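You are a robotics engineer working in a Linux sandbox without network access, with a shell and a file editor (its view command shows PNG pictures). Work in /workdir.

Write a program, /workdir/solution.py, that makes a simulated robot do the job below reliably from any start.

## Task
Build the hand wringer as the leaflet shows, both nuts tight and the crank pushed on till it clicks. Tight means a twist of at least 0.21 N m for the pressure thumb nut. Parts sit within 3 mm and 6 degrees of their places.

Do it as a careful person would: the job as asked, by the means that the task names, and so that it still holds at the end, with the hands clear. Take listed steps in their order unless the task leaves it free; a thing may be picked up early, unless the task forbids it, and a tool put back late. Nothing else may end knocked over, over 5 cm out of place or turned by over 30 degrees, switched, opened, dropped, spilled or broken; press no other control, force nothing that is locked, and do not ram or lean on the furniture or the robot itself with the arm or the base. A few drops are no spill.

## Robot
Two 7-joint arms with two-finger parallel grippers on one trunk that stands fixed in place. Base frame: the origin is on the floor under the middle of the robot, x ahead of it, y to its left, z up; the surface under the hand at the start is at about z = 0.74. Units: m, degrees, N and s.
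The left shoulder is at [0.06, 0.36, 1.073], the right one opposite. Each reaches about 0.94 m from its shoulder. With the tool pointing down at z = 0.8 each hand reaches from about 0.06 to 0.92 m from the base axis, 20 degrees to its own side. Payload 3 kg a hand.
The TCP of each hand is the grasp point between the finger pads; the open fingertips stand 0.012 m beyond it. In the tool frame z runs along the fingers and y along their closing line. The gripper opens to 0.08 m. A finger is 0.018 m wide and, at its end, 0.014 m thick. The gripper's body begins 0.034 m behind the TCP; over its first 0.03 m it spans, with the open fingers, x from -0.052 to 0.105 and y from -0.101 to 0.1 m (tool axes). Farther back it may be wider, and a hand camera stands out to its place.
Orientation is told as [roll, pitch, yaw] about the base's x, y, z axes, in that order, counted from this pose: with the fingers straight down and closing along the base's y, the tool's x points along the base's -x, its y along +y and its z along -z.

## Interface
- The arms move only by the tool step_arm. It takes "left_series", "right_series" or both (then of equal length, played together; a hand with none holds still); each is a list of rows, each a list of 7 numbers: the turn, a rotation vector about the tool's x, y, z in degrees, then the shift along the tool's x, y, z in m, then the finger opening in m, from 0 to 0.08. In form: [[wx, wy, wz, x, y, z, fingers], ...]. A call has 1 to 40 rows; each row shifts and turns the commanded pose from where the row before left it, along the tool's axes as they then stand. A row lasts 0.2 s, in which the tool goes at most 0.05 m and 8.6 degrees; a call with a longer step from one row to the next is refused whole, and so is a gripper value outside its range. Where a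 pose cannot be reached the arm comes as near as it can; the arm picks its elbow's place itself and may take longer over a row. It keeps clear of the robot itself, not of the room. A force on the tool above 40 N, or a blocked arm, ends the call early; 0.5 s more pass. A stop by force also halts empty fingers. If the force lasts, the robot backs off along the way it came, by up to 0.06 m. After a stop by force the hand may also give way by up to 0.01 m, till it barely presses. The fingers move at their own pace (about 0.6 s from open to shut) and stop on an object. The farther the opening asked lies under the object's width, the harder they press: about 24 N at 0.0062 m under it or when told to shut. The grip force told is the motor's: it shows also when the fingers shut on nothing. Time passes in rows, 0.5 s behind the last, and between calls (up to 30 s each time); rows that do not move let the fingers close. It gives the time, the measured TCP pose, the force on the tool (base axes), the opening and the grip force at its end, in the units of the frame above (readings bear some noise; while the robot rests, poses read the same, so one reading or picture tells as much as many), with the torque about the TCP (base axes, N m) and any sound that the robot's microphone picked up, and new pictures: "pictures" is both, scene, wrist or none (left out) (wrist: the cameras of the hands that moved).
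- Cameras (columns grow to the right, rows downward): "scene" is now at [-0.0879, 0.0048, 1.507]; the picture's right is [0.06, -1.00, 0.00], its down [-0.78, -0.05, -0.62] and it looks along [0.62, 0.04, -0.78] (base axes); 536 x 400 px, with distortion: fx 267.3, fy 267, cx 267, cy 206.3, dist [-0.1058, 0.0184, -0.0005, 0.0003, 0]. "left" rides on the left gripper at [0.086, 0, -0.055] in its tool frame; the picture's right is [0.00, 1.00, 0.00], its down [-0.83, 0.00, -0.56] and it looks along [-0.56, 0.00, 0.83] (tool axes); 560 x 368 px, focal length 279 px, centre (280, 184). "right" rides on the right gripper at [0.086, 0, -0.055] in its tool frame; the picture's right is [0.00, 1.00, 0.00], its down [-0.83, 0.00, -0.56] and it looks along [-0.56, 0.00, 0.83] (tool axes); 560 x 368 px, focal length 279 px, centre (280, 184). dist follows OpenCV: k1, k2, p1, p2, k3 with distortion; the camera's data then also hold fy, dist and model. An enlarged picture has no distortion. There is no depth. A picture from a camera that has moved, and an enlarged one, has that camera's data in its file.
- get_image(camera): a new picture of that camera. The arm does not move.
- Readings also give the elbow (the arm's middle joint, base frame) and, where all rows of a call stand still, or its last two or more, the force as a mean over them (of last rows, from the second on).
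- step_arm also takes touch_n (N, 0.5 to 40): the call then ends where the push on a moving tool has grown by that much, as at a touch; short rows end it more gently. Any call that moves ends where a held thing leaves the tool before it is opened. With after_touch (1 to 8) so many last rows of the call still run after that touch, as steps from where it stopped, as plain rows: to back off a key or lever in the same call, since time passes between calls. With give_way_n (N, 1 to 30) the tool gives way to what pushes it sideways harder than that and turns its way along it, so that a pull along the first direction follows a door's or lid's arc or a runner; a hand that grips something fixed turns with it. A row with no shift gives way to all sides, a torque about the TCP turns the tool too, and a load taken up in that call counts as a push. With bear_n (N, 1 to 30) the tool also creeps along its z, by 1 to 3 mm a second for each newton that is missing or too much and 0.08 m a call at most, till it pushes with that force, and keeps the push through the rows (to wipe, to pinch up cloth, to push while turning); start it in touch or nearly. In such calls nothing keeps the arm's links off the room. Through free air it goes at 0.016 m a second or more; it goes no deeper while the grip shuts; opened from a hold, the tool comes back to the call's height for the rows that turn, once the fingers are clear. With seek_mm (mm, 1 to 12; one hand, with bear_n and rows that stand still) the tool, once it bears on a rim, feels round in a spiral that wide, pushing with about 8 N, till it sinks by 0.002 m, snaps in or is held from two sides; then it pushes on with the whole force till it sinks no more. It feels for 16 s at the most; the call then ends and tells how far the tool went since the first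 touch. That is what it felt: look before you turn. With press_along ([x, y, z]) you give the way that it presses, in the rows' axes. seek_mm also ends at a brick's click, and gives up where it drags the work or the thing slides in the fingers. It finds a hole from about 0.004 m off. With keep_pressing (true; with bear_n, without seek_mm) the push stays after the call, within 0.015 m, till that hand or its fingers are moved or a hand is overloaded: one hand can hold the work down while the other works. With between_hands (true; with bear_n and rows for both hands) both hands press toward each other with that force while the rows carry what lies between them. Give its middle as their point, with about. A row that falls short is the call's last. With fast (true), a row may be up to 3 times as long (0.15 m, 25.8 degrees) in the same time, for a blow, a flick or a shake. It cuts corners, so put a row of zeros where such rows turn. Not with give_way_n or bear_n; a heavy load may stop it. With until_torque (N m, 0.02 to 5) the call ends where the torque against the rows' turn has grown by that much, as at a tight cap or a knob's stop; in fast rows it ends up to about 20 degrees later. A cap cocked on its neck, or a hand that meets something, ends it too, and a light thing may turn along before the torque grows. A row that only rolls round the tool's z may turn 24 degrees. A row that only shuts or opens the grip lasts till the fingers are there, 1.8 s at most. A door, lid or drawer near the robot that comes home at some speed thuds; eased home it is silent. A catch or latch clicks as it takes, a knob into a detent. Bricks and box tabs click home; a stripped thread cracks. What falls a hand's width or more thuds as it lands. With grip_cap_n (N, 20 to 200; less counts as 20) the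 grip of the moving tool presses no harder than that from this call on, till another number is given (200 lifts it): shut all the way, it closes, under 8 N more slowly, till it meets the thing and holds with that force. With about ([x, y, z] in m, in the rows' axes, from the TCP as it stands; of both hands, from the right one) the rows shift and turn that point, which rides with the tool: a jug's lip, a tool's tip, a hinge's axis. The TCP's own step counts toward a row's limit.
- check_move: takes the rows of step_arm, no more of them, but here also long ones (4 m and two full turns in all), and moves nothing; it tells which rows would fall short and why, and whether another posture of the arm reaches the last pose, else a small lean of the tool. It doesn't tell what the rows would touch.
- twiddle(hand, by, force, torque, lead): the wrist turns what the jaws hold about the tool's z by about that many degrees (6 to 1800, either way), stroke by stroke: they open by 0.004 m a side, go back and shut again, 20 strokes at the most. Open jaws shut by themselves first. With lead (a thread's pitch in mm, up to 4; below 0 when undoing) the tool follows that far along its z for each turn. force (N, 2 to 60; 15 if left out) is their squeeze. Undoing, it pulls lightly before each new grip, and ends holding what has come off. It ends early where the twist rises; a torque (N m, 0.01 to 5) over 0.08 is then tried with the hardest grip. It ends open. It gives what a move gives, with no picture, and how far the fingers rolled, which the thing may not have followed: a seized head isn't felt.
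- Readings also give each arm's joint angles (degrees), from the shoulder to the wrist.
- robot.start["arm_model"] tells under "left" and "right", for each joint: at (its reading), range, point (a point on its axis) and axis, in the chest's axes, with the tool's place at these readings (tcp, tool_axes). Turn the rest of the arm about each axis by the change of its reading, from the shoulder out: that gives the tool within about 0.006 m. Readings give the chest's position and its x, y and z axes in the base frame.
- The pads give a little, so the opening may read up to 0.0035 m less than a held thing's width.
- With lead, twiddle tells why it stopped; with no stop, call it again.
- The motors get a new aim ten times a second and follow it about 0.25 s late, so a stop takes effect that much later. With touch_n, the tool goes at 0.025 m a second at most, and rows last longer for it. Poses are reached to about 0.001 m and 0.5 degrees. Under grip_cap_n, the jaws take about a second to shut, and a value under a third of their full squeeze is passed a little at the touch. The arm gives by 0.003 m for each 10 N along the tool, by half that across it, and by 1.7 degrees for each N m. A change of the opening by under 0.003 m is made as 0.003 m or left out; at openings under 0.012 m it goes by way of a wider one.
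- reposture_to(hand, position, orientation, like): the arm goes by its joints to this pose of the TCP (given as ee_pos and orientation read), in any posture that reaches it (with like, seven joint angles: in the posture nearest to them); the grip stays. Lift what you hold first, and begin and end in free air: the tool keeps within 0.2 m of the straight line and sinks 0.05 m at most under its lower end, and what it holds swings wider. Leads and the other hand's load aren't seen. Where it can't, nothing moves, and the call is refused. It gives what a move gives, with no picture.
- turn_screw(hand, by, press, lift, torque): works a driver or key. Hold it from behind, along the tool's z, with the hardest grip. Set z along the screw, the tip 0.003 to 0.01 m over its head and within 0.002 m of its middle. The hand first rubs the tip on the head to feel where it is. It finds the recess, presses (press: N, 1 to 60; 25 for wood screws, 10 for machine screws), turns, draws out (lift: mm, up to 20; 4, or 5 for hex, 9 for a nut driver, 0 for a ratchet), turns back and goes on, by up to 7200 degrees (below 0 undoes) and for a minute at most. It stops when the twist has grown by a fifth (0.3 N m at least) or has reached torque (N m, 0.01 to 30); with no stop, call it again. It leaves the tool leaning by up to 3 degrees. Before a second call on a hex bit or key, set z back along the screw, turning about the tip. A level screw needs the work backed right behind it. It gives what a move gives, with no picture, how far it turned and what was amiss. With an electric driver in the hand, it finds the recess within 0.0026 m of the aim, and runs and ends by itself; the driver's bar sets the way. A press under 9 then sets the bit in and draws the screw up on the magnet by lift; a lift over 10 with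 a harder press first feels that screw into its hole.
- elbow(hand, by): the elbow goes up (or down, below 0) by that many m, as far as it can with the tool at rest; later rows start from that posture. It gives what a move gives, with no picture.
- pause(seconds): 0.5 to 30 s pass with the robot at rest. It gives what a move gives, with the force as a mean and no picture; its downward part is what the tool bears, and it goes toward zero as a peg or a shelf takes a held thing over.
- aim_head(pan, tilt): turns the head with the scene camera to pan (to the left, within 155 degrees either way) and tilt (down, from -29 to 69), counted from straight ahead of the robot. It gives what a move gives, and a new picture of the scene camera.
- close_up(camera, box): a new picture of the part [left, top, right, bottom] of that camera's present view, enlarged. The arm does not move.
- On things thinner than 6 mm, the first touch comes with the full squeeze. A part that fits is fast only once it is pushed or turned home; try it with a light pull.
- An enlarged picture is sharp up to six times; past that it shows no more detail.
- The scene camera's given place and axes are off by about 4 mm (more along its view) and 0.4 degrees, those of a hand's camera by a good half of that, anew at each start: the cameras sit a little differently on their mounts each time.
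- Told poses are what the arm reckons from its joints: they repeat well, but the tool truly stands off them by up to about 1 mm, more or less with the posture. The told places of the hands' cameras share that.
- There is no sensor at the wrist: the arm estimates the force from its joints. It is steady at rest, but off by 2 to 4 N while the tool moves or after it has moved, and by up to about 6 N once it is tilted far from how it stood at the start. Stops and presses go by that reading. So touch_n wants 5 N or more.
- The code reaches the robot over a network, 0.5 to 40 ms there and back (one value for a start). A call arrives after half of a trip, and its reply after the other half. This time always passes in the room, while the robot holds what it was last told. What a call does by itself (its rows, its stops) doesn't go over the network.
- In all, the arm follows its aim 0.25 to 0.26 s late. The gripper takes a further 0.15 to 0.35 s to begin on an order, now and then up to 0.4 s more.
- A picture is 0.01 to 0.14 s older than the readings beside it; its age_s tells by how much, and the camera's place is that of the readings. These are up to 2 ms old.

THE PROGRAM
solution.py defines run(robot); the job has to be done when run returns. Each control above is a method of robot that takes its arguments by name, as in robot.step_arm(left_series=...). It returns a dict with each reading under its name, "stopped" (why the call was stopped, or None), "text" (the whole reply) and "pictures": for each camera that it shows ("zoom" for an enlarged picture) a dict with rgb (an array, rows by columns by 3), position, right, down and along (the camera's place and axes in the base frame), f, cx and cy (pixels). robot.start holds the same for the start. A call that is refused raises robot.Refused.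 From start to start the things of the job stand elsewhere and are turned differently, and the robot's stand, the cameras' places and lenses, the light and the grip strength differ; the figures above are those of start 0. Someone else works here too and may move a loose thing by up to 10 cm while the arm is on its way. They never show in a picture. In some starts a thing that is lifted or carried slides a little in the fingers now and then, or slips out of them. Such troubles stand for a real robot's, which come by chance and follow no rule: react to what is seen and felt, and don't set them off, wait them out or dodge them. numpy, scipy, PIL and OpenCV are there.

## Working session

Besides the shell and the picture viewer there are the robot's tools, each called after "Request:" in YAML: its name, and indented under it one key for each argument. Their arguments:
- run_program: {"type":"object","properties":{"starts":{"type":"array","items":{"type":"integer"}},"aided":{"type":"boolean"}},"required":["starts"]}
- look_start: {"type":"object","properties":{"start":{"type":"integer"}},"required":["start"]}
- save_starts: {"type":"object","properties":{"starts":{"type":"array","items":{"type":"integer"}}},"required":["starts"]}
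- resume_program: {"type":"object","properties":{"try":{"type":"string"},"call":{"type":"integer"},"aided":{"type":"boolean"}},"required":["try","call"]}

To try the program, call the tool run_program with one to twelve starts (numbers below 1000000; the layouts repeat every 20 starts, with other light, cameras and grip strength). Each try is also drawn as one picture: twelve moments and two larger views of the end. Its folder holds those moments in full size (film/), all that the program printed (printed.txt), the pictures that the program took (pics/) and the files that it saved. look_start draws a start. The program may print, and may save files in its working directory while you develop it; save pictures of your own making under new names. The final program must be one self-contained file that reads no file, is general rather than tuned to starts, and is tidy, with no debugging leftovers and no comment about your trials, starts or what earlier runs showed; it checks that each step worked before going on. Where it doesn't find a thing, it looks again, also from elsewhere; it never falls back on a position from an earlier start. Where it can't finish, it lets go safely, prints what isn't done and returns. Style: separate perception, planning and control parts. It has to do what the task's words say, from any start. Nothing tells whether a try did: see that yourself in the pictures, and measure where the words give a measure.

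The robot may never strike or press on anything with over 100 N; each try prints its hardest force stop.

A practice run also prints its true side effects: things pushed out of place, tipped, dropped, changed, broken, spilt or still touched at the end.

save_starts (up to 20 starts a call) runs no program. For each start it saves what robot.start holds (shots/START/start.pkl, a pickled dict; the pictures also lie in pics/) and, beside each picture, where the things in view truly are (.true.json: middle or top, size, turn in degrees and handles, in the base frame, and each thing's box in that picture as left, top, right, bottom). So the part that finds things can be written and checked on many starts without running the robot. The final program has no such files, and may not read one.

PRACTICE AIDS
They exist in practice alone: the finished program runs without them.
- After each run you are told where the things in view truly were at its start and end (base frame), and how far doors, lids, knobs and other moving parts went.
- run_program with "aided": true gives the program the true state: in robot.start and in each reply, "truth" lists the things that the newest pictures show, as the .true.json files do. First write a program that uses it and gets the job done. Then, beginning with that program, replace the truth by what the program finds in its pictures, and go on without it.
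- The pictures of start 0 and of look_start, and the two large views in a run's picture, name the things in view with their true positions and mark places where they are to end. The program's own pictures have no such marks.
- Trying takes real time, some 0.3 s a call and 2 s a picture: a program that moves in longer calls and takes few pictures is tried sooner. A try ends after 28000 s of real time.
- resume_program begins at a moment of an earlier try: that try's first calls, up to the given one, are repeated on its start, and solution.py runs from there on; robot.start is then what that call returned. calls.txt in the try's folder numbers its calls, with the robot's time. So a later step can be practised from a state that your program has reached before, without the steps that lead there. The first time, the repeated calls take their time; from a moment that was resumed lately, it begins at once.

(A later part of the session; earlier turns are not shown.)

```bash
cd /workdir; for s in 74 77 80 82; do echo "== $s"; grep -E "SCREW|WRING|SEATED thunu" runs/027_start$s/log.txt | cut -c1-150 | sed 's/the twist at the wrist rose to the torque asked for/TQ/' | tail -22; done
```

```text
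== 74
[555 t844 c72] WRING 0.9 T [-0.02  0.04 -0.01  0.32  0.12  0.32  0.12  0.04  0.33  0.48  0.03] [682.1 -28.9 891.3]
[568 t855 c72] WRING 0.9 T [-0.05  0.28  0.07  0.07  0.24  0.31 -0.02  0.04  0.11  0.4   0.1 ] [681.5 -28.  891.3]
[581 t866 c72] WRING 0.6 T [ 0.01  0.16  0.1   0.15  0.32  0.15  0.11  0.16 -0.2   0.29  0.07] [681.4 -28.3 890.8]
[585 t869 c72]   k146 SEATED thunu end -1 s=0.80 [-0.72 -0.72  0.49  0.07  0.23  0.  ]
[590 t878 c73]   k148 SEATED thunu end 1 s=0.85 [ 0.01 -0.08  7.75 -0.15 -0.08 -0.  ]
[593 t937 c73] SCREW None 900.0 6 []
[608 t951 c73] WRING 0.0 T [-0.05 -0.1  -0.06  0.1  -0.08 -0.06  0.12 -0.09  0.07  0.11 -0.02] [552.3 124.3 896. ]
[613 t955 c74]   k150 SEATED thunu end 1 s=0.85 [ 0.01  0.1   4.86 -0.01 -0.12 -0.  ]
[616 t1026 c74] SCREW None 1080.0 7 []
[631 t1040 c74] WRING 0.0 T [ 0.05  0.    0.04  0.03  0.05  0.03 -0.13  0.01  0.15 -0.1   0.03] [552.1 121.8 890.7]
[636 t1044 c74]   k152 SEATED thunu end 1 s=0.85 [ 0.    0.03  1.07 -0.12 -0.07 -0.  ]
[639 t1064 c74] SCREW TQ 87.0 3 []
[654 t1077 c75] WRING 0.9 T [-0.16  0.14  0.62  0.39  0.2  -0.06  0.17  0.26  0.19  0.03  0.1 ] [552.3 123.7 891.7]
[667 t1088 c75] WRING 0.6 T [ 0.09  0.03  0.27  0.26 -0.02 -0.21  0.22  0.24  0.1  -0.09 -0.06] [552.5 124.  891.4]
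[680 t1099 c75] WRING 0.6 T [ 0.03 -0.11  0.11  0.28  0.2   0.01 -0.08  0.34 -0.05  0.03  0.08] [552.6 124.2 891.7]
[684 t1102 c75]   k154 SEATED thunu end 1 s=0.85 [ 0.06  0.12  0.56  0.1  -0.11 -0.  ]
[689 t1111 c76]   k156 SEATED thunu end -1 s=0.81 [-0.23 -0.19  0.49 -0.17  0.36 -0.  ]
[692 t1127 c76] SCREW TQ 2.0 2 []
[707 t1139 c76] WRING 0.9 T [ 0.03  0.4   0.26  0.23  0.01  0.27  0.23  0.22 -0.1  -0.17  0.12] [681.4 -27.6 891.9]
[720 t1151 c76] WRING 0.9 T [-0.03  0.34  0.37  0.18  0.    0.23  0.28  0.19  0.07  0.17 -0.04] [682.2 -28.  891.8]
[733 t1162 c76] WRING 0.9 T [ 0.    0.4   0.15  0.05  0.09  0.27  0.15  0.05 -0.06  0.16 -0.04] [681.8 -27.6 892.2]
[737 t1165 c77]   k158 SEATED thunu end -1 s=0.81 [-0.94 -0.88  0.25  0.02  0.27  0.  ]
== 77
[703 t1012 c110] WRING 0.7 T [-0.08  0.18  0.31  0.18  0.02 -0.03  0.26  0.13  0.12  0.04 -0.06] [660.1  20.  888.9]
[716 t1024 c110] WRING 0.7 T [-0.09 -0.02  0.39  0.4   0.05  0.04 -0.07  0.36  0.22  0.19 -0.07] [660.5  20.3 889.7]
[729 t1035 c110] WRING 0.7 T [-0.13  0.    0.11  0.36  0.21  0.02 -0.08  0.31  0.24  0.28 -0.14] [660.4  20.  889.4]
[733 t1038 c111]   k161 SEATED thunu end -1 s=0.85 [ 0.03 -0.06  0.25 -0.01 -0.15  0.  ]
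[738 t1047 c111]   k163 SEATED thunu end 1 s=0.84 [-0.32  0.14  7.56  0.09  0.05  0.  ]
[741 t1115 c111] SCREW None 900.0 7 []
[756 t1128 c111] WRING 0.0 T [ 0.08 -0.09 -0.15 -0.05 -0.02  0.02  0.08 -0.04  0.12 -0.12 -0.06] [467.5 -32.2 896.5]
[761 t1132 c112]   k165 SEATED thunu end 1 s=0.84 [-0.53  0.26  2.83  0.08 -0.34  0.  ]
[764 t1202 c112] SCREW None 1050.0 7 []
[779 t1217 c112] WRING 0.4 T [-0.05  0.   -0.08  0.02  0.02  0.01  0.06  0.07  0.04 -0.16 -0.21] [468.5 -32.2 891.6]
[783 t1220 c113]   k167 SEATED thunu end 1 s=0.82 [-0.48  0.24 -0.74  0.08 -0.29 -0.  ]
[786 t1240 c113] SCREW TQ 108.0 3 []
[801 t1253 c113] WRING 0.7 T [ 0.06  0.34  0.18  0.14  0.21  0.38  0.35  0.23  0.05  0.09 -0.14] [467.4 -31.8 890.4]
[814 t1264 c113] WRING 0.7 T [ 0.02  0.32  0.41  0.12 -0.02  0.12  0.06 -0.09  0.14 -0.03  0.02] [467.4 -31.8 890.3]
[827 t1276 c113] WRING 0.7 T [ 0.    0.27  0.17  0.04  0.14  0.16  0.32  0.38  0.08 -0.18 -0.02] [467.5 -31.6 890.5]
[831 t1280 c113]   k169 SEATED thunu end 1 s=0.83 [-0.43  0.23 -0.99  0.08 -0.19 -0.  ]
[836 t1288 c114]   k171 SEATED thunu end -1 s=0.86 [ 0.12 -0.04  0.78 -0.13 -0.14 -0.  ]
[839 t1306 c114] SCREW TQ 15.0 2 []
[854 t1319 c114] WRING 0.7 T [-0.02  0.34  0.13  0.21  0.26  0.25  0.02  0.2   0.2   0.21 -0.07] [659.7  19.8 891.1]
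[867 t1330 c114] WRING 0.7 T [-0.16  0.09  0.05  0.33  0.44  0.3   0.16  0.16  0.16  0.14  0.03] [660.3  19.5 891. ]
[880 t1341 c114] WRING 0.7 T [-0.12  0.27  0.14  0.38  0.11  0.22 -0.01  0.29  0.25  0.13  0.04] [659.9  19.4 891.2]
[884 t1344 c114]   k173 SEATED thunu end -1 s=0.86 [ 0.01 -0.05  0.75 -0.11  0.03  0.  ]
== 80
[620 t966 c74] WRING 0.0 T [0.2  0.16 0.12 0.24 0.25 0.09 0.09 0.13 0.21 0.02 0.19] [540.8  -7.  895.9]
[625 t969 c75]   k152 SEATED thunu end 1 s=0.81 [ 0.11  0.22  4.66  0.58 -0.24  0.  ]
[628 t1038 c75] SCREW None 1010.0 7 []
[643 t1052 c75] WRING 0.4 T [ 0.23  0.11  0.08  0.03  0.17  0.12  0.14 -0.09  0.25  0.25  0.1 ] [541.1  -7.2 893. ]
[648 t1055 c75]   k154 SEATED thunu end 1 s=0.80 [ 0.12  0.1   0.99 -0.16 -0.27  0.  ]
[651 t1085 c75] SCREW TQ 164.0 4 []
[666 t1098 c75] WRING 1.0 T [0.22 0.77 0.48 0.39 0.16 0.68 0.49 0.44 0.25 0.39 0.18] [541.1  -7.6 891.2]
[679 t1110 c76] WRING 1.0 T [0.07 0.61 0.26 0.35 0.18 0.68 0.41 0.46 0.22 0.61 0.1 ] [541.   -8.  891.1]
[692 t1121 c76] WRING 1.0 T [0.25 0.55 0.43 0.46 0.15 0.42 0.58 0.5  0.26 0.36 0.25] [540.5  -7.1 891.4]
[697 t1125 c76]   k156 SEATED thunu end 1 s=0.79 [ 0.13  0.22  0.35  0.49 -0.35  0.  ]
[702 t1133 c77]   k158 SEATED thunu end -1 s=0.85 [-0.02  0.05  0.21  0.12 -0.03  0.  ]
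[705 t1149 c77] SCREW TQ 1.0 2 []
[720 t1162 c77] WRING 1.0 T [ 0.05  0.1   0.23  0.35  0.12  0.09  0.03  0.36  0.32  0.11 -0.04] [460.6 175.9 891.8]
[733 t1174 c77] WRING 1.0 T [-0.12  0.15  0.19  0.36  0.22  0.02 -0.13  0.42  0.1   0.1  -0.14] [460.7 175.1 891.9]
[746 t1186 c77] WRING 1.0 T [-0.24  0.01  0.07  0.38  0.26  0.17 -0.04  0.36  0.3   0.12 -0.17] [460.3 175.5 892. ]
[750 t1188 c77]   k160 SEATED thunu end -1 s=0.85 [-0.37  0.21 -2.54  0.2  -0.1  -0.  ]
[755 t1196 c78]   k162 SEATED thunu end 1 s=0.80 [ 0.11  0.21  0.34  0.66 -0.27  0.  ]
[758 t1212 c78] SCREW TQ 0.0 2 []
[773 t1226 c78] WRING 1.0 T [-0.02  0.52  0.39  0.05  0.26  0.69  0.53  0.2   0.13  0.52  0.07] [541.   -6.5 892.7]
[786 t1237 c78] WRING 1.0 T [0.01 0.52 0.48 0.17 0.17 0.57 0.57 0.27 0.03 0.52 0.08] [540.4  -6.2 892.2]
[799 t1249 c78] WRING 1.0 T [0.12 0.48 0.51 0.22 0.28 0.51 0.39 0.36 0.41 0.67 0.03] [541.1  -6.1 892.5]
[803 t1251 c79]   k164 SEATED thunu end 1 s=0.79 [ 0.14  0.13  0.38 -0.   -0.33  0.  ]
== 82
[867 t1253 c154] WRING 0.8 T [-0.07  0.07  0.12  0.32  0.11  0.22  0.17  0.31  0.2   0.04 -0.16] [788.4  47.9 892.1]
[880 t1265 c154] WRING 0.8 T [-0.16 -0.1   0.42  0.27  0.16 -0.2   0.23  0.43  0.2   0.17 -0.06] [788.6  48.4 892. ]
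[893 t1276 c154] WRING 0.8 T [-0.03 -0.15  0.49  0.31  0.15 -0.07  0.21  0.35  0.17 -0.01 -0.11] [788.7  48.1 891.7]
[898 t1279 c155]   k180 SEATED thunu end -1 s=0.85 [-0.08 -0.13  0.15 -0.07  0.22 -0.  ]
[902 t1282 c155]   k182 SEATED thunu end 1 s=0.84 [ 0.06  0.05  8.73 -0.21 -0.14 -0.  ]
[905 t1342 c155] SCREW None 900.0 6 []
[920 t1357 c155] WRING 0.0 T [-0.14 -0.03 -0.07 -0.13 -0.13 -0.1  -0.11 -0.12 -0.22 -0.16 -0.11] [590.3  32.5 897.7]
[924 t1361 c156]   k184 SEATED thunu end 1 s=0.84 [-0.1   0.02  5.73 -0.26 -0.04  0.  ]
[927 t1433 c156] SCREW None 1080.0 7 []
[942 t1448 c156] WRING 0.0 T [-0.02 -0.05  0.01 -0.14  0.   -0.08 -0.03  0.02 -0.04 -0.01  0.  ] [590.4  32.9 894.3]
[947 t1451 c157]   k186 SEATED thunu end 1 s=0.83 [-0.02  0.04  1.37 -0.01  0.51  0.  ]
[950 t1470 c157] SCREW TQ 64.0 3 []
[965 t1484 c157] WRING 0.8 T [-0.11  0.    0.4   0.48  0.34  0.26  0.16  0.08  0.6   0.45 -0.17] [590.2  33.7 893. ]
[978 t1496 c157] WRING 0.8 T [-0.11  0.29 -0.02 -0.09  0.41  0.34  0.12  0.    0.37  0.44 -0.08] [590.   33.3 892.4]
[991 t1507 c157] WRING 0.8 T [-0.08  0.19  0.15 -0.14  0.41  0.35  0.12 -0.12  0.13  0.35 -0.02] [589.9  33.6 892.2]
[995 t1510 c157]   k188 SEATED thunu end 1 s=0.82 [-0.04  0.01  1.34 -0.15 -0.11 -0.  ]
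[999 t1513 c158]   k190 SEATED thunu end -1 s=0.85 [-0.35 -0.21  0.6  -0.18  0.04  0.  ]
[1002 t1530 c158] SCREW TQ 12.0 2 []
[1017 t1543 c158] WRING 0.8 T [-0.05  0.01  0.31  0.26  0.24  0.07  0.27  0.37  0.13  0.1  -0.04] [788.6  48.5 893.6]
[1030 t1555 c158] WRING 0.8 T [-0.13  0.05  0.29  0.43  0.24  0.06  0.09  0.47  0.4   0.04 -0.01] [789.1  48.9 893.9]
[1043 t1566 c158] WRING 0.8 T [-0.09  0.01  0.24  0.29  0.18  0.    0.06  0.51  0.25  0.05 -0.12] [788.9  48.6 893. ]
[1047 t1568 c158]   k192 SEATED thunu end -1 s=0.84 [-0.43 -0.25  0.32 -0.03 -0.12  0.  ]
```

```bash
cd /workdir; sed -n 22,200p src/00_geometry.py; cat src/20_vision.py
```

```text
MM = 1e-3
X, Y, Z = np.eye(3)


def shift(vector):
    pose = np.eye(4)
    pose[:3, 3] = vector
    return pose


def turn(axis, degrees):
    pose = np.eye(4)
    pose[:3, :3] = cv2.Rodrigues(np.radians(degrees) * np.asarray(axis, float))[0]
    return pose


def at_mm(x=0.0, y=0.0, z=0.0):
    return shift(np.array([x, y, z]) * MM)


def inverse(pose):
    return np.linalg.inv(pose)


def apply(pose, points):
    return points @ pose[:3, :3].T + pose[:3, 3]


def unit(vectors):
    return vectors / (np.linalg.norm(vectors, axis=-1, keepdims=True) + 1e-12)


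def moved_to(pose, position):
    result = pose.copy()
    result[:3, 3] = position
    return result


def raised(pose, height):
    return shift(Z * height) @ pose


def turned(pose, axis, degrees):
    """The pose turned about its own origin, round an axis given in the base frame."""
    return moved_to(turn(axis, degrees) @ pose, pose[:3, 3])


def nudged(pose, step):
    """The pose after a step (shift, rotation vector) along the base axes."""
    return shift(step[:3]) @ turned(pose, step[3:], np.degrees(1.0))


def difference(pose, reference):
    """The step that takes reference to pose."""
    rotation = Rotation.from_matrix(pose[:3, :3] @ reference[:3, :3].T)
    return np.r_[pose[:3, 3] - reference[:3, 3], rotation.as_rotvec()]


def distance(pose, other):
    return float(np.linalg.norm(pose[:3, 3] - other[:3, 3]))


def angle(pose, other):
    cosine = (np.sum(pose[:3, :3] * other[:3, :3]) - 1) / 2
    return float(np.degrees(np.arccos(np.clip(cosine, -1, 1))))


def heading(vectors):
    return np.degrees(np.arctan2(vectors[..., 1], vectors[..., 0]))


def steps(low, high, step):
    """Evenly spaced values from low to high, no farther apart than step."""
    return np.linspace(low, high, int(np.ceil((high - low) / step - 1e-9)) + 1)


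def grid(*axes):
    return np.stack(np.meshgrid(*axes, indexing="ij"), -1).reshape(-1, len(axes))


def thinned(array, count):
    return array[np.linspace(0, len(array) - 1, min(count, len(array))).astype(int)]


@dataclass(eq=False)
class Solid:
    """A box, or (round) a cylinder along its own z."""
    pose: np.ndarray
    half: np.ndarray
    round: bool = False

    def placed(self, pose):
        return Solid(pose @ self.pose, self.half, self.round)

    def local(self, points):
        return (points - self.pose[:3, 3]) @ self.pose[:3, :3]

    def gap(self, points):
        """Signed distance of the points from the surface."""
        local = self.local(points)
        over = np.abs(local) - self.half
        if self.round:
            over = np.stack([np.hypot(local[:, 0], local[:, 1]) - self.half[0], over[:, 2]], 1)
        return np.linalg.norm(np.maximum(over, 0), axis=1) + np.minimum(over.max(1), 0)

    def hides(self, points, eye, grown):
        """Whether the solid lies between each point and the eye."""
        start, half = self.local(points), self.half + grown
        way = self.local(eye) - start + 1e-12
        low, high = (-half - start) / way, (half - start) / way
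        enter, leave = np.minimum(low, high).max(1), np.maximum(low, high).min(1)
        if self.round:
            a = np.sum(way[:, :2] ** 2, 1)
            b = np.sum(way[:, :2] * start[:, :2], 1)
            square = b * b - a * (np.sum(start[:, :2] ** 2, 1) - half[0] ** 2)
            root = np.sqrt(np.maximum(square, 0))
            enter, leave = np.maximum(enter, (-b - root) / a), np.minimum(leave, (-b + root) / a)
        return np.maximum(enter, 0) < np.minimum(leave, 1)

    def surface(self, spacing):
        """Points spread over the surface."""
        if self.round:
            around = steps(0, 2 * np.pi, min(spacing / self.half[0], np.pi / 4))[1:]
            turns, heights = grid(around, steps(-self.half[2], self.half[2], spacing)).T
            points = np.c_[self.half[0] * np.cos(turns), self.half[0] * np.sin(turns), heights]
        else:
            points = grid(*[steps(-h, h, spacing) for h in self.half])
            points = points[(np.abs(points) > self.half - 1e-9).any(1)]
        return apply(self.pose, points)

    def flanks(self, eye, spacing):
        """Points and tangents on the two lines that outline a cylinder seen from the eye."""
        seen, radius = self.local(eye), self.half[0]
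        spread = np.arccos(min(1.0, radius / (np.hypot(seen[0], seen[1]) + 1e-9)))
        count = max(1, round(2 * self.half[2] / spacing))
        turns, heights = grid(np.arctan2(seen[1], seen[0]) + np.array([-spread, spread]),
                              ((np.arange(count) + 0.5) / count * 2 - 1) * self.half[2]).T
        points = np.c_[radius * np.cos(turns), radius * np.sin(turns), heights]
        return np.c_[apply(self.pose, points), np.tile(self.pose[:3, 2], (len(points), 1))]


def hidden(points, eye, solids, grown=-0.3 * MM):
    """Which of the points the solids hide from the eye."""
    return sum((solid.hides(points, eye, grown) for solid in solids), np.zeros(len(points), bool))


def box(x, y, z):
    """A box from its ranges in mm."""
    ranges = np.array([x, y, z], float) * MM
    return Solid(shift(ranges.mean(1)), np.abs(ranges[:, 1] - ranges[:, 0]) / 2)


def cylinder(start, end, radius):
    """A cylinder between two points, in mm."""
    start, end = np.array(start, float) * MM, np.array(end, float) * MM
    pose = shift((start + end) / 2)
    pose[:3, :3] = Rotation.align_vectors([unit(end - start)], [Z])[0].as_matrix()
    return Solid(pose, np.array([radius * MM, radius * MM, np.linalg.norm(end - start) / 2]), True)


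# ---------------------------------------------------------------- perception: pictures and model fits

def colour_features(rgb):
    logs = np.log(cv2.GaussianBlur(rgb, (0, 0), 0.8) + 4)
    return np.dstack([logs[..., 0] - logs[..., 1], logs[..., 1] - logs[..., 2], logs.mean(2)])


def likeness(features, colour):
    mean, spread = np.float32(colour[0]), np.float32(colour[1])
    return np.exp(-0.5 * np.sum(((features - mean[:features.shape[2]]) / spread[:features.shape[2]]) ** 2, 2))


def gradient_products(rgb):
    logs = np.log(cv2.GaussianBlur(rgb, (0, 0), 1.0) + 25)
    gx, gy = (cv2.Sobel(logs, cv2.CV_32F, *order) / 8 for order in ((1, 0), (0, 1)))
    return np.sum(gx * gx, 2), np.sum(gx * gy, 2), np.sum(gy * gy, 2)


def wood_tint(rgb):
    """The hue of the table's wood in a picture that shows much of it."""
    features = colour_features(rgb)[::4, ::4]
    red, yellow, light = features.transpose(2, 0, 1)
    woody = (red > 0.06) & (red < 0.35) & (yellow > 0.14) & (yellow < 0.5) & (light > 4.5)
    return np.median(features[woody], 0)[:2] if woody.any() else np.float32([0.16, 0.27])


class View:
    """A picture with its camera's pose; blinds are the solids of the hand in front of it."""

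    def __init__(self, rgb, lens, camera, blinds, tint):
        self.rgb, self.camera, self.blinds, self.tint = rgb.astype(np.float32), camera, blinds, tint
        self.f, self.centre = lens[0], np.array(lens[1:]) - 0.5
        self.eye = camera[:3, 3]
        self.extent = np.array(rgb.shape[1::-1])
        self.cache = {}

    def remount(self, correction):
        self.camera = self.camera @ correction
        self.eye = self.camera[:3, 3]

    def cover(self, solids):
        """Counts these solids among those that stand in front of the picture."""
        self.blinds, self.cache = [*self.blinds, *solids], {}

    def cached(self, key, make):
        """Keeps the layers that were used last."""
        value = self.cache.pop(key) if key in self.cache else make()
        self.cache = {**dict(list(self.cache.items())[-9:]), key: value}
        return value

    def to_camera(self, points):
        return (points - self.eye) @ self.camera[:3, :3]

    def project(self, points):
        local = self.to_camera(points)
        return self.f * local[..., :2] / np.maximum(local[..., 2:], 1e-3) + self.centre

    def shows(self, pixels, border=2):
        return np.all((pixels >= border) & (pixels < self.extent - 1 - border), -1)

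    def pixels_per_metre(self, point):
        return self.f / max(0.03, self.to_camera(point)[2])

    def normals(self, points, tangents):
        along = unit(self.project(points + 1e-4 * tangents) - self.project(points))
        return np.c_[-along[:, 1], along[:, 0]]

    def silhouette(self, solids, grown=0):
        """A mask of the pixels that the solids cover."""
        mask = np.zeros(self.rgb.shape[:2], np.uint8)
        for solid in solids:
            points = solid.surface(solid.half.max())
            points = points[self.to_camera(points)[:, 2] > 0.01]
            if len(points) > 2:
                cv2.fillConvexPoly(mask, cv2.convexHull(np.round(self.project(points)).astype(np.int32)), 1)
        return cv2.dilate(mask, np.ones((2 * grown + 1,) * 2, np.uint8)) > 0

    @property
    def clear(self):
        """Where the fingers do not cover the picture."""
        return self.cached("clear", lambda: ~self.silhouette(self.blinds, 3))

    @property
    def features(self):
        """Colours relative to the wood, with the uneven light taken out."""
        def make():
            features = colour_features(self.rgb) - np.float32([*self.tint, 0])
            small = features[::8, ::8]
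            wood, blue = (likeness(small[..., :2], colour) * self.clear[::8, ::8] for colour in (WOOD, BLUE))
            light, weight = wood * small[..., 2] + blue * (small[..., 2] - BLUE[0][2]), wood + blue
            overall = (light.sum() + 5.0) / (weight.sum() + 1)
            light, weight = (cv2.GaussianBlur(a.astype(np.float32), (0, 0), 6) for a in (light, weight))
            features[..., 2] -= cv2.resize((light + 0.02 * overall) / (weight + 0.02), tuple(self.extent))
            return features
        return self.cached("features", make)

    def colour_map(self, colour):
        """How likely each pixel has this colour rather than that of the table or a board."""
        def make():
            ground = self.cached("ground", lambda: [likeness(self.features, c) for c in (WOOD, BLUE)])
            own = likeness(self.features, colour)
            others = sum(g for g, c in zip(ground, (WOOD, BLUE)) if c is not colour)
            return (own / (own + others + 0.04) * self.clear).astype(np.float32)
        return self.cached(colour, make)

    @property
    def detail(self):
        """How much the surroundings of each pixel have edges that run more than one way (0 to 1)."""
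        def make():
            xx, xy, yy = (cv2.GaussianBlur(a * self.clear, (0, 0), 10) for a in gradient_products(self.rgb))
            weaker = np.maximum(xx + yy - np.hypot(xx - yy, 2 * xy), 0) / 2
            return weaker / (weaker + 0.025 ** 2)
        return self.cached("detail", make)

    def edge_maps(self, corner, far_corner, pooling):
        """Edge strength in eight directions over a part of the picture, pooled and blurred."""
        xx, xy, yy = gradient_products(self.rgb[corner[1]:far_corner[1], corner[0]:far_corner[0]])
        power = np.hypot(xx - yy, 2 * xy)
        strength, direction = power / (power + 0.035 ** 2), np.arctan2(2 * xy, xx - yy) * np.float32(4 / np.pi)
        maps = []
        for index in range(8):
            layer = strength * np.clip(1.6 - np.abs((direction - index + 4) % 8 - 4), 0, 1)
            layer = cv2.dilate(layer, np.ones((pooling | 1,) * 2, np.uint8))[pooling // 2::pooling, pooling // 2::pooling]
            maps.append(cv2.GaussianBlur(layer, (0, 0), 0.7))
        return np.array(maps)

    def find_edges(self, pixels, normals, reach):
        """Offset along each normal to the likeliest edge within reach, and its strength (0 to 1)."""
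        step = max(0.5, reach / 12)
        offsets = step * np.arange(-int(reach / step) - 3, int(reach / step) + 4)
        blur = max(0.7, round(step))
        smooth = self.cached(("smooth", blur), lambda: cv2.GaussianBlur(self.rgb, (0, 0), blur))
        lines = pixels[:, None] + offsets[:, None] * normals[:, None]
        sideways = np.c_[normals[:, 1], -normals[:, 0]][:, None]
        profile = sum(cv2.remap(smooth, (lines + k * sideways).astype(np.float32), None, cv2.INTER_LINEAR,
                                borderMode=cv2.BORDER_REPLICATE) for k in (-1.2, 0, 1.2)) / 3
        slope = np.linalg.norm(profile[:, 4:] - profile[:, :-4], axis=2) / (4 * step)
        before, peak, after = slope[:, :-2], slope[:, 1:-1], slope[:, 2:]
        contrast = peak * max(1.0, step) / (profile[:, 3:-3].mean(2) + 25)
        strength = contrast ** 2 / (contrast ** 2 + 0.04 ** 2) * ((peak >= before) & (peak > after))
        best = np.argmax(strength * contrast ** 0.25 * np.exp(-0.5 * (offsets[3:-3] / (0.7 * reach)) ** 2), 1)
        chosen = np.arange(len(best)), best
        fraction = 0.5 * (before - after)[chosen] / np.minimum((before - 2 * peak + after)[chosen], -1e-6)
        return offsets[3:-3][best] + step * np.clip(fraction, -0.5, 0.5), strength[chosen]


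def visible_outline(view, shape, pose, others=()):
    points, tangents = shape.outline(pose, view.eye)
    seen = view.shows(view.project(points), 4) & ~hidden(points, view.eye, (*view.blinds, *others), 0.4 * MM)
    return points[seen], tangents[seen]


def colour_probes(view, shape, pose, margin, shares=(0.45, 0.8)):
    """Points that show within the coloured solid's silhouette, and others just round it."""
    points = apply(pose, shape.hull)
    rim = points[cv2.convexHull(view.project(points).astype(np.float32), returnPoints=False).ravel()]
    rim = polyline(np.vstack([rim, rim[:1]]) / MM, shape.size / MM / 10)
    middle, sight = rim[:, :3].mean(0), unit(rim[:, :3] - view.eye)
    outward = unit(np.cross(rim[:, 3:], sight))
    outward *= np.sign(np.sum(outward * (rim[:, :3] - middle), 1))[:, None]
    inside = np.vstack([middle + share * (rim[:, :3] - middle) for share in shares])
    return inside, rim[:, :3] + margin * outward


def scan(view, shape, poses, shifts, tolerance, colour_weight=1.0, others=()):
    """For each pose the shift that matches the picture best: a list of (score, pose), best first."""
    scale = view.pixels_per_metre(poses[0][:3, 3])
    pooling = max(1, round(tolerance * scale / 1.5))
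    corners = np.vstack([apply(pose, thinned(shape.points, 60)) for pose in poses])
    reach = np.linalg.norm(shifts, axis=1).max() * scale * 1.3 + 6 * pooling + 10
    corner = np.clip(view.project(corners).min(0) - reach, 0, view.extent - 1).astype(int)
    far_corner = np.clip(view.project(corners).max(0) + reach, 0, view.extent).astype(int)
    if np.any(far_corner - corner < 4 * pooling):
        return []
    edges = view.edge_maps(corner, far_corner, pooling)
    pooled = np.s_[corner[1] + pooling // 2:far_corner[1]:pooling, corner[0] + pooling // 2:far_corner[0]:pooling]
    clear = np.pad(view.clear[pooled], 1).astype(np.float32)
    colour = np.pad(view.colour_map(shape.colour)[pooled], 1) if colour_weight else clear
    edges = np.pad(edges, ((0, 0), (1, 1), (1, 1))) * clear
    offsets = (shifts @ view.camera[:3, :3]).astype(np.float32)[:, None]
    origin = ((view.centre - corner - pooling // 2) / pooling + 1.5).astype(np.float32)

    def mean_at(layers, points, first=0):
        local = view.to_camera(points).astype(np.float32) + offsets
        zoom = np.float32(view.f / pooling) / np.maximum(local[..., 2], 0.01)
        column = np.clip((local[..., 0] * zoom + origin[0]).astype(np.int32), 0, clear.shape[1] - 1)
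        row = np.clip((local[..., 1] * zoom + origin[1]).astype(np.int32), 0, clear.shape[0] - 1)
        index = row * clear.shape[1] + column
        return layers.take(index + first * clear.size).sum(1) / (clear.take(index).sum(1) + 0.1 * len(points))

    results = []
    for pose in poses:
        points, tangents = shape.outline(pose, view.eye)
        seen = np.flatnonzero(~hidden(points, view.eye, others))
        distinct = np.unique(np.round(view.project(points[seen]) / pooling) @ [1, 1e4], return_index=True)[1]
        seen = thinned(seen[np.sort(distinct)], 160)
        points, tangents = points[seen], tangents[seen]
        if len(points) < 10:
            continue
        normals = view.normals(points, tangents)
        score = mean_at(edges, points, np.round(np.arctan2(normals[:, 1], normals[:, 0]) * 8 / np.pi).astype(int) % 8)
        if colour_weight:
            inside, outside = colour_probes(view, shape, pose, 0.8 * tolerance + 1.5 * MM)
            score = score + colour_weight * (mean_at(colour, inside) - 0.7 * mean_at(colour, outside))
        results.append((float(score.max()), shift(shifts[score.argmax()]) @ pose))
    return sorted(results, key=lambda result: -result[0])


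def stiffness(shifts_mm, turns_degrees, frame=np.eye(4)):
    """Weights that hold a fit to its prior, from the spreads along and about the frame's axes."""
    spreads = np.r_[np.broadcast_to(shifts_mm, 3) * MM, np.radians(np.broadcast_to(turns_degrees, 3))]
    axes = np.kron(np.eye(2), frame[:3, :3])
    return axes @ np.diag(spreads ** -2.0) @ axes.T


@dataclass(eq=False)
class Fit:
    """A fitted pose; support is the share of its edges found, weights its inverse covariance."""
    pose: np.ndarray
    support: float = 0.0
    count: int = 0
    weights: np.ndarray = None


def refine(views, shape, pose, hold, reach, prior=None, others=()):
    """Draws the model's edges onto those in the pictures, starting within reach (m) of them."""
    prior = pose if prior is None else prior
    for share in (1.0, 0.7, 0.45, 0.25, 0.1, 0.0):
        slopes, misses, trusts, scales = [], [], [], []
        for view in views:
            points, tangents = visible_outline(view, shape, pose, others)
            if len(points) < 5:
                continue
            scale = view.pixels_per_metre(pose[:3, 3])
            pixels_reach = max(share * reach * scale, 2.5, 0.6 * MM * scale)
            normals, local = view.normals(points, tangents), view.to_camera(points)
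            miss, strength = view.find_edges(view.project(points), normals, pixels_reach)
            across = np.c_[normals, -np.sum(normals * local[:, :2], 1) / local[:, 2]] * view.f / local[:, 2:]
            across = across @ view.camera[:3, :3].T
            slopes.append(np.c_[across, np.cross(points - pose[:3, 3], across)])
            misses.append(miss)
            trusts.append(strength)
            scales.append(np.full(len(miss), pixels_reach / 3))
        if not slopes:
            return Fit(pose)
        slopes, misses, trusts, scales = map(np.concatenate, (slopes, misses, trusts, scales))
        step, off = np.zeros(6), difference(pose, prior)
        for widening in (3, 1.5, 1, 1):
            weight = trusts / (1 + ((misses - slopes @ step) / (widening * scales)) ** 2) ** 2 / (1.5 * scales) ** 2
            weights = slopes.T @ (slopes * weight[:, None])
            step = np.linalg.solve(weights + hold, slopes.T @ (weight * misses) - hold @ off)
        pose = nudged(pose, step)
    found = trusts * np.exp(-0.5 * ((misses - slopes @ step) / (1.5 * scales)) ** 2)
    return Fit(pose, float(found.mean()), len(found), weights)


def track(views, shape, pose, shifts_mm, turns_degrees, frame=np.eye(4), others=()):
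    """Fits the shape near the pose, searching twice as far as the spreads along and about the frame's axes."""
    windows = 2 * MM * np.broadcast_to(shifts_mm, 3)
    tolerance = max(MM, windows.max() / 8)
    shifts = grid(*[steps(-w, w, tolerance) if w > 2.5 * MM else [0] for w in windows]) @ frame[:3, :3].T
    loosest = np.argmax(turns_degrees)
    swing, step = 2 * turns_degrees[loosest], np.degrees(3 * tolerance / shape.size)
    poses = [turned(pose, frame[:3, loosest], a) for a in (steps(-swing, swing, step) if swing > step else [0])]
    starts = [pose] + [start for _, start in scan(views[0], shape, poses, shifts, tolerance, 0, others)[:2]]
    hold = stiffness(shifts_mm, turns_degrees, frame)
    fits = [refine(views, shape, start, hold, 1.5 * tolerance, pose, others) for start in starts]
    return max(fits, key=lambda fit: fit.support + 0.03 * (fit is fits[0]))


def tempered(view, shape, seen, expected, pivot):
    """The seen pose drawn toward the expected one in depth and about the pivot axis, as far as they agree otherwise."""
    middle = visible_outline(view, shape, seen)[0].mean(0)
    sight, change = unit(middle - view.eye), expected @ inverse(seen)
    offset, swing = apply(change, middle) - middle, difference(change, np.eye(4))[3:] @ pivot
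    aside = np.linalg.norm(np.cross(offset, sight))
    trust = 0.85 / (1 + (aside / (1.5 * MM)) ** 4 + (swing * shape.size / (4.5 * MM)) ** 4)
    return nudged(shift(middle), trust * np.r_[(offset @ sight) * sight, swing * pivot]) @ shift(-middle) @ seen


def over(place, seen, eye):
    """The seen pose slid along the line of sight, where a picture tells least, to stand over or on the place."""
    sight, offset = unit(seen[:3, 3] - eye), (seen - place)[:3, 3]
    slide = -(offset[:2] @ sight[:2]) / (sight[:2] @ sight[:2] + 0.06)
    return shift(np.clip(slide, -5 * MM, 5 * MM) * sight) @ seen


def hand_eye(views, bed):
    """The correction to a camera's told pose that makes its pictures of the bed agree, and the bed's pose."""
    fits = [track([view], BED, bed, (6, 6, 4), (0.4, 0.4, 1.5)) for view in views]
    pairs = [(view, refine([view], BED, fit.pose, stiffness(6, 2), 2 * MM)) for view, fit in zip(views, fits)]
    pairs = [(view, fit) for view, fit in pairs if fit.support > 0.55]
    arm_error = np.linalg.inv(stiffness(0.5, 0.08))
    roots = [np.linalg.cholesky(np.linalg.inv(np.linalg.inv(fit.weights + np.eye(6)) + arm_error)).T for _, fit in pairs]
    spreads = np.r_[np.array([3, 3, 4]) * MM, np.radians([0.3, 0.3, 0.3]), np.array([10, 10, 0.5]) * MM, np.radians(3)]

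    def unpack(scaled):
        values = scaled * spreads
        return nudged(np.eye(4), values[:6]), nudged(bed, np.r_[values[6:9], 0, 0, values[9]])

    def misfit(scaled):
        correction, pose = unpack(scaled)
        return np.concatenate([root @ difference(view.camera @ correction @ inverse(view.camera) @ fit.pose, pose)
                               for (view, fit), root in zip(pairs, roots)] + [scaled])

    return unpack(least_squares(misfit, np.zeros(10), loss="soft_l1", f_scale=2).x) if len(pairs) > 1 else None
```

```bash
cd /workdir; cat src/30_finding.py; awk 'length>120{c++} END{print c}' src/*.py; which pyflakes flake8 ruff pycodestyle; python -c "import pyflakes"
```

```text
# ---------------------------------------------------------------- perception: finding things

SURE, CLEAR, PLAUSIBLE = 0.95, 0.74, 0.6
CELL = 3 * MM
CHART_X, CHART_Y = np.arange(0.15, 1.1, CELL), np.arange(-0.75, 0.75, CELL)
CHART = grid(CHART_X, CHART_Y)


def disc(radius):
    return cv2.getStructuringElement(cv2.MORPH_ELLIPSE, (2 * radius + 1,) * 2)


def chart(view, layer, level):
    """A layer of the picture as seen from above, on a level plane."""
    pixels = view.project(np.c_[CHART, np.full(len(CHART), level)]).reshape(len(CHART_X), len(CHART_Y), 2)
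    return cv2.remap(layer, np.clip(pixels, -10, 1e4).astype(np.float32), None, cv2.INTER_LINEAR)


class Ground:
    """The table's bare wood and the boards that lie on it."""

    def __init__(self, views):
        top = TABLE_Z + BOARD_THICKNESS
        wood, blue = (sum(chart(view, view.colour_map(colour), level) for view in views) for colour, level in
                      ((WOOD, TABLE_Z), (BLUE, top)))
        wood, blue = (cv2.morphologyEx(np.uint8(mask), cv2.MORPH_OPEN, disc(1))
                      for mask in ((wood > 0.6) & (blue < 0.6), (blue > 0.6) & (wood < 0.7)))
        _, patches, sizes, _ = cv2.connectedComponentsWithStats(cv2.dilate(wood | blue, disc(2)))
        self.table = cv2.morphologyEx(np.uint8(patches == 1 + sizes[1:, -1].argmax()), cv2.MORPH_CLOSE, disc(20))
        self.bare = CELL * self.table * np.maximum(*(cv2.distanceTransform(m, cv2.DIST_L2, 3) for m in (wood, blue)))
        self.boards = []
        outlines = cv2.findContours(cv2.morphologyEx(blue, cv2.MORPH_CLOSE, disc(4)), cv2.RETR_EXTERNAL,
                                    cv2.CHAIN_APPROX_SIMPLE)[0]
        for outline in outlines:
            if cv2.contourArea(outline) * CELL ** 2 > 0.015:
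                centre, size, yaw = cv2.minAreaRect(np.float32((outline[:, 0, ::-1] * CELL + CHART[0]) / MM))
                pose = at_mm(*centre) @ shift(Z * (top - BOARD_THICKNESS / 2)) @ turn(Z, yaw)
                self.boards.append(Solid(pose, np.r_[np.array(size) * MM + CELL, BOARD_THICKNESS] / 2))

    def levels(self, points, grown=0.0):
        flat = np.c_[points[:, :2], np.full(len(points), TABLE_Z + BOARD_THICKNESS / 2)]
        return TABLE_Z + BOARD_THICKNESS * np.any([board.gap(flat) < grown for board in self.boards], 0)

    def level(self, position):
        return float(np.max(self.levels(np.array([position]))))

    def put_down(self, shape, pose, eye):
        """The pose slid along the line of sight until it touches the ground, and laid flat if it nearly is."""
        points, sight = apply(pose, shape.points), pose[:3, 3] - eye
        least, most = (np.min(points[:, 2] - self.levels(points, doubt)) - shape.stand for doubt in (4 * MM, -4 * MM))
        pose = shift(-np.clip(0, least, most) * sight / sight[2]) @ pose
        flat = levelled(shape, pose)
        return pose if flat is None else flat

    def block(self, spot):
        self.bare = np.minimum(self.bare, np.linalg.norm(CHART - spot, axis=1).reshape(self.bare.shape) - 0.03)

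    def cells(self, points):
        return tuple(np.clip(np.round((points[:, :2] - CHART[0]) / CELL), 0, np.array(self.bare.shape) - 1).astype(int).T)

    def room(self, points):
        """How far round each point the table or a board is bare and level."""
        return self.bare[self.cells(points)]

    def carries(self, thing):
        return self.table[self.cells(thing.points())].mean() > 0.75


def at_level(points, eye, level):
    """The points slid along their lines of sight to that height."""
    return eye + (points - eye) * (level - eye[2]) / (points[..., 2:] - eye[2])


def landing(aim, eye, ground, solids):
    """Where the middle of a small thing would be that shows toward the aim, lying on the first of the solids in line."""
    line = at_level(aim, eye, TABLE_Z + np.arange(0.16, 0.009, -3 * MM)[:, None])
    gaps = np.min([line[:, 2] - ground.levels(line)] + [solid.gap(line) for solid in solids if solid.half[0] > 5 * MM], 0)
    return line[np.argmax(gaps < 0.013)]


def colour_spots(view, shape, ground, known, overlay=0.0):
    """Amounts and places of the shape's colour on the table; where known things show, it counts by the overlay."""
    middle = apply(shape.resting(np.eye(4), 0, 0, 0, TABLE_Z + BOARD_THICKNESS / 2), shape.solids[0].pose[:3, 3])
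    layer = view.colour_map(shape.colour) * np.where(view.silhouette(solids_of(known), 1), overlay, 1).astype(np.float32)
    if shape.size < 0.1:
        layer = layer * (0.1 + view.detail)
    cells = np.max(shape.solids[0].half) / CELL
    amount = cv2.GaussianBlur(chart(view, layer, middle[2]) * ground.table, (0, 0), 0.4 * cells)
    peaks = (amount == cv2.dilate(amount, np.ones((int(1.2 * cells) | 1,) * 2, np.uint8))) & (amount > 0.03)
    spots = np.c_[CHART[peaks.ravel()] - middle[:2], np.full(peaks.sum(), middle[2])]
    return sorted(zip(amount[peaks], spots), key=lambda spot: -spot[0])


def colour_agreement(view, shape, pose, others):
    """How much of the silhouette has the shape's colour, less what is not accounted for round about it."""
    def share(colour, points):
        pixels = view.project(points)
        column, row = np.round(pixels[view.shows(pixels)]).astype(int).T
        return view.colour_map(colour)[row, column].sum() / (view.clear[row, column].sum() + 1)

    inside, outside = colour_probes(view, shape, pose, 3 * MM)
    on_ground = ~hidden(at_level(outside, view.eye, TABLE_Z), view.eye, others)
    bare = min(1.0, (share(WOOD, outside[on_ground]) + share(BLUE, outside[on_ground])) / 0.7)
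    amiss = 0.3 * share(shape.colour, outside[on_ground]) + 0.6 * (1 - bare)
    return share(shape.colour, inside[~hidden(inside, view.eye, others)]) - on_ground.mean() * amiss


def share_in_view(view, shape, pose, others=()):
    points = apply(pose, thinned(shape.points, 80))
    seen = view.shows(view.project(points)) & ~hidden(points, view.eye, others)
    column, row = np.round(view.project(points[seen])).astype(int).T
    return view.clear[row, column].sum() / len(points)


def rated(view, shape, fit, others=()):
    """The fit as a thing, with a quality that counts edges, colour and the usual way of lying."""
    quality = fit.support + 0.3 * colour_agreement(view, shape, fit.pose, others) + 0.03 * (shape.tumbles(fit.pose) == 0)
    return Thing(shape, fit.pose, quality)


def cross_checked(views, thing, ground, others):
    """The thing fitted to all the pictures that show it, with its mean quality in them."""
    shape = thing.shape
    showing = [view for view in views if share_in_view(view, shape, thing.pose, others) > 0.7]
    if not showing:
        return replace(thing, quality=0.7 * thing.quality)
    leans = 1 if shape.size > 0.1 else 5
    pose = refine(showing, shape, thing.pose, stiffness((8, 8, 2), (leans, leans, 10)), 5 * MM).pose
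    each = [max(rated(view, shape, refine([view], shape, start, stiffness(2, 1), 4 * MM)).quality
                for start in (pose, thing.pose)) for view in showing]
    return Thing(shape, ground.put_down(shape, pose, showing[0].eye), float(np.mean(each)))


def match_at(view, shape, spot, window, level, leans=0, others=()):
    """Matches of the shape in a window round the spot, lying on the level or leaning by some steps; best first."""
    tolerance = max(2.5 * MM, shape.size / 45)
    rests = [shape.resting(rest, yaw, *spot[:2], level) for rest, yaw in shape.attitudes]
    poses = [pose for rest in rests for pose in shape.leaning(rest, leans)]
    shifts = grid(steps(-window, window, tolerance), steps(-window, window, tolerance), [0])
    hold = stiffness((8, 8, 5), (10, 10, 10)) if leans else stiffness((8, 8, 1.5), (0.5, 0.5, 10))
    ranked = scan(view, shape, poses, shifts, tolerance, others=others)[:4 + 6 * leans]
    fits = [refine([view], shape, pose, hold, 1.3 * tolerance, others=others) for _, pose in ranked]
    return sorted((rated(view, shape, fit, others) for fit in fits), key=lambda thing: -thing.quality)


def match_on(ground, view, shape, spot, window, others=()):
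    """As match_at; a small thing at a board's rim may also lie on the other level, or lean."""
    levels = {ground.level(spot[:2] + offset) for offset in grid((-0.025, 0.025), (-0.025, 0.025))}
    matches = match_at(view, shape, spot, window, ground.level(spot), others=others)
    if matches and 0.5 < matches[0].quality < SURE + 0.1 and len(levels) > 1 and shape.size < 0.1:
        leaning = match_at(view, shape, matches[0].pose[:3, 3], 0.012, np.mean(list(levels)), 1, others)
        matches += [replace(match, quality=match.quality - 0.03) for match in leaning]
    return sorted(matches, key=lambda thing: -thing.quality)


def sightings(views, shape, count, ground, known):
    """Likely places of count things of the shape, each fitted to all the pictures that show it."""
    spots = sorted(((rank - amount, view, spot) for view in views
                    for rank, (amount, spot) in enumerate(colour_spots(view, shape, ground, known)[:count + 3])),
                   key=lambda entry: entry[0])
    found = []
    for _, view, spot in spots:
        sure = pick_out([thing for thing in found if thing.quality > SURE + 0.1 * (shape in BLOCKS)], {shape: count}, known)
        if len(sure) == count:
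            break
        if any(np.linalg.norm(thing.pose[:2, 3] - spot[:2]) < 0.4 * shape.size for thing in sure):
            continue
        found += [cross_checked(views, thing, ground, solids_of(known))
                  for thing in match_on(ground, view, shape, spot, 0.012 + 0.17 * shape.size)[:1]
                  if thing.quality > PLAUSIBLE and ground.carries(thing)]
    return [thing for thing in found if ground.carries(thing)]


def take_stock(views, wanted, ground, known):
    """Candidates for the wanted things; those that are sure narrow the search for the next."""
    found = []
    for shape, count in wanted.items():
        sure = pick_out([t for t in found if t.quality > SURE + (0.1 if t.shape in BLOCKS else -0.1)], wanted, known)
        found += sightings(views, shape, count, ground, [*known, *sure])
    return found


def sinks_into(thing, solids):
    return any(np.mean(solid.gap(apply(thing.pose, thing.shape.core)) < 0) > 0.15 for solid in solids)


def overlap(thing, other):
    """Whether two things claim the same room."""
    return sinks_into(thing, other.solids()) or sinks_into(other, thing.solids())


def pick_out(candidates, wanted, known):
    """Of the candidates the best, long parts first, that keep clear of each other and of the known things."""
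    chosen = []
    for thing in sorted(candidates, key=lambda thing: -thing.quality - 0.15 * (thing.shape.size > 0.1)):
        if (sum(t.shape is thing.shape for t in chosen) < wanted[thing.shape]
                and not any(overlap(thing, other) for other in (*known, *chosen))):
            chosen.append(thing)
    return chosen


def find_leaflet(views):
    """The leaflet stands behind the work and faces the robot."""
    found = []
    for view in views:
        poses = [shift([0.85, 0, TABLE_Z]) @ turn(Z, yaw) for yaw in range(-40, 41, 4)]
        shifts = grid(steps(-0.3, 0.3, 0.012), steps(-0.4, 0.4, 0.012), [0])
        for _, pose in scan(view, LEAFLET, poses, shifts, 0.012)[:2]:
            found.append(rated(view, LEAFLET, refine(views, LEAFLET, pose, stiffness((20, 20, 1), (0.5, 0.5, 5)), 0.015)))
    return max(found, key=lambda thing: thing.quality, default=None)


def levelled(shape, pose):
    """The pose laid flat on the table or a board if it nearly is, else None."""
    upward = max((side * axis for axis in pose[:3, :3].T for side in (-1, 1)), key=lambda axis: axis[2])
    lean = np.degrees(np.arccos(min(1.0, upward[2])))
    flat = turned(pose, unit(np.cross(upward, Z)), lean)
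    bottom = apply(flat, shape.points)[:, 2].min() - shape.stand
    drop = min((bottom - level for level in (TABLE_Z, TABLE_Z + BOARD_THICKNESS)), key=abs)
    return shift(-Z * drop) @ flat if abs(drop) < 3.5 * MM and lean < min(4, 0.25 / shape.size) else None


def settled(views, thing, ground, others):
    """The thing fitted closely, resting on the ground unless the pictures clearly show otherwise."""
    shape = thing.shape
    leaning = stiffness(6, (0.1 if shape in ROLLERS else 8, 8, 8), thing.pose)
    free = refine(views, shape, thing.pose, leaning, (2.5 if len(views) == 1 else 5) * MM, others=others)
    start = ground.put_down(shape, free.pose, views[-1].eye)
    hold = leaning + stiffness((6, 6, 1.5), 90)
    if levelled(shape, start) is not None:
        hold = stiffness((6, 6, 0.5), (0.2, 0.2, 8))
    resting = refine(views, shape, start, hold, 2 * MM, others=others)
    points = apply(free.pose, shape.points)
    afloat = min([distance(start, free.pose)] + [abs(solid.gap(points).min()) for solid in others])
    doubt = np.clip(afloat / 0.05, 0.06, 0.25)
    fit = max(resting, replace(free, support=free.support - doubt), key=lambda fit: fit.support)
    qualities = [rated(view, shape, fit, others).quality - max(0.0, 0.6 - share_in_view(view, shape, fit.pose, others))
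                 for view in views]
    return Thing(shape, fit.pose, float(np.mean(qualities)))


def recognise(views, thing, ground, others):
    """What close pictures show where the thing is thought to be; blocks may have been mistaken for each other."""
    def consider(matches):
        candidates = [settled(views, match, ground, others) for match in matches]
        found.extend(candidate for candidate in candidates if not sinks_into(candidate, others))

    def best():
        return max(found, key=lambda candidate: candidate.quality + 0.05 * (candidate.shape is thing.shape))

    found, view, aim = [replace(thing, quality=0.0)], views[-1], thing.pose[:3, 3]
    consider([replace(thing, pose=track(views, thing.shape, thing.pose, (5, 5, 1), (1, 1, 4), others=others).pose)])
    for shape in BLOCKS if thing.shape in BLOCKS else [thing.shape]:
        if shape is thing.shape or best().quality < SURE + 0.15:
            consider(match_on(ground, view, shape, aim, 0.018, others)[:3])
    for spot in landing(aim, view.eye, ground, others), aim:
        if best().quality < SURE - 0.05:
            consider(match_at(view, thing.shape, spot, 0.015 + 0.1 * thing.shape.size, spot[2] - 0.013, 3, others))
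    return best()


class Scene:
    """What is known of the table and the things on it."""

    def __init__(self):
        self.things, self.ground, self.bed = [], None, None
        self.candidates = []  # all sightings of the last survey
        self.mistakes = []  # sightings that a closer look did not bear out
        self.lost = []  # things that have to be looked for, as they were last seen
        self.bumps = []  # tool poses that the hand was stopped on its way to

    def loose(self, shape):
        return [thing for thing in self.things if thing.shape is shape and not thing.fixed]

    def besides(self, *things):
        return [thing for thing in self.things if thing not in things]

    def cover(self, thing, *ignored):
        """The solids of the other things that stand near enough to hide it."""
        return solids_of(other for other in self.besides(thing, *ignored) if other.shape is not LEAFLET
                         and distance(other.pose, thing.pose) < 0.15 + (other.shape.size + thing.shape.size) / 2)

    def assembly(self):
        return [thing for thing in self.things if thing.fixed and thing.shape is not LEAFLET]

    def strays(self):
        """The loose things that lie on the bed or hang on its rods, the highest first."""
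        found = [thing for thing in self.things if not thing.fixed
                 and np.all(np.abs(self.bed.solids()[0].local(thing.pose[:3, 3])[:2]) < BED.solids[0].half[:2])]
        return sorted(found, key=lambda thing: -thing.pose[2, 3])

    def fix(self, thing):
        """Counts the thing as built in; what was thought to lie in its room is forgotten."""
        thing.fixed = True
        self.things = [other for other in self.things if other.fixed or not overlap(other, thing)]

    def move_bed(self, pose):
        change = pose @ inverse(self.bed.pose)
        for thing in self.assembly():
            thing.pose = change @ thing.pose

    def find_workplace(self, views):
        """Finds the ground, the leaflet and the bed; returns whether the bed was seen."""
        self.ground, leaflet = Ground(views), find_leaflet(views)
        self.things = [replace(leaflet, fixed=True)] if leaflet and leaflet.quality > 0.4 else []
        beds = [bed for bed in sightings(views, BED, 1, self.ground, self.things) if bed.quality > PLAUSIBLE]
        if beds:
            self.bed = replace(max(beds, key=lambda bed: bed.quality), fixed=True)
            self.things.append(self.bed)
        return bool(beds)

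    def missing(self, things):
        counts = {shape: count - sum(thing.shape is shape for thing in things) for shape, count in KIT.items()}
        return {shape: count for shape, count in counts.items() if count > 0}

    def doubt(self, thing):
        return 0.2 * sum(other.shape is thing.shape and distance(other.pose, thing.pose) < 0.02 for other in self.mistakes)

    def update(self, views):
        """Looks afresh for all that is loose; earlier sightings still count, but for less."""
        known = [thing for thing in self.things if thing.fixed]
        wanted = self.missing(known)
        self.candidates = take_stock(views, wanted, self.ground, known)
        found = [replace(thing, quality=thing.quality - self.doubt(thing)) for thing in self.candidates]
        found += [replace(thing, quality=0.88 * thing.quality) for thing in self.besides(*known) if thing.shape in wanted]
        self.things = known + pick_out([thing for thing in found if thing.quality > PLAUSIBLE], wanted, known)

    def runners_up(self, shape):
        """The best sightings of the shape that were passed over and have not been refuted."""
        open_to_doubt = [thing for thing in self.candidates if thing.shape is shape and not self.doubt(thing)]
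        return pick_out([thing for thing in open_to_doubt if thing.quality > PLAUSIBLE], {shape: 2}, self.things)

    def hunches(self, views, lost):
        """Guesses at a lost thing from its colour alone, on other things too; the likeliest first."""
        others, guesses, chosen = self.besides(lost), [], []
        for view in views:
            for amount, spot in colour_spots(view, lost.shape, self.ground, others, 0.5)[:8]:
                position = landing(spot, view.eye, self.ground, solids_of(others))
                likelihood = amount / (0.1 + np.linalg.norm(position[:2] - lost.pose[:2, 3]))
                guesses.append((likelihood, Thing(lost.shape, shift(position))))
        taken = [other for other in others if other.shape is lost.shape]
        for _, guess in sorted(guesses, key=lambda entry: -entry[0]):
            if not self.doubt(guess) and all(distance(guess.pose, other.pose) > 0.025 for other in taken + chosen):
                chosen.append(guess)
        return chosen

    def lose(self, thing):
        self.things = self.besides(thing)
        self.lost.append(thing)

33which: no pyflakes in (/usr/local/sbin:/usr/local/bin:/usr/sbin:/usr/bin:/sbin:/bin)
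which: no flake8 in (/usr/local/sbin:/usr/local/bin:/usr/sbin:/usr/bin:/sbin:/bin)
which: no ruff in (/usr/local/sbin:/usr/local/bin:/usr/sbin:/usr/bin:/sbin:/bin)
which: no pycodestyle in (/usr/local/sbin:/usr/local/bin:/usr/sbin:/usr/bin:/sbin:/bin)
Traceback (most recent call last):
  File "<string>", line 1, in <module>
    import pyflakes
ModuleNotFoundError: No module named 'pyflakes'
```

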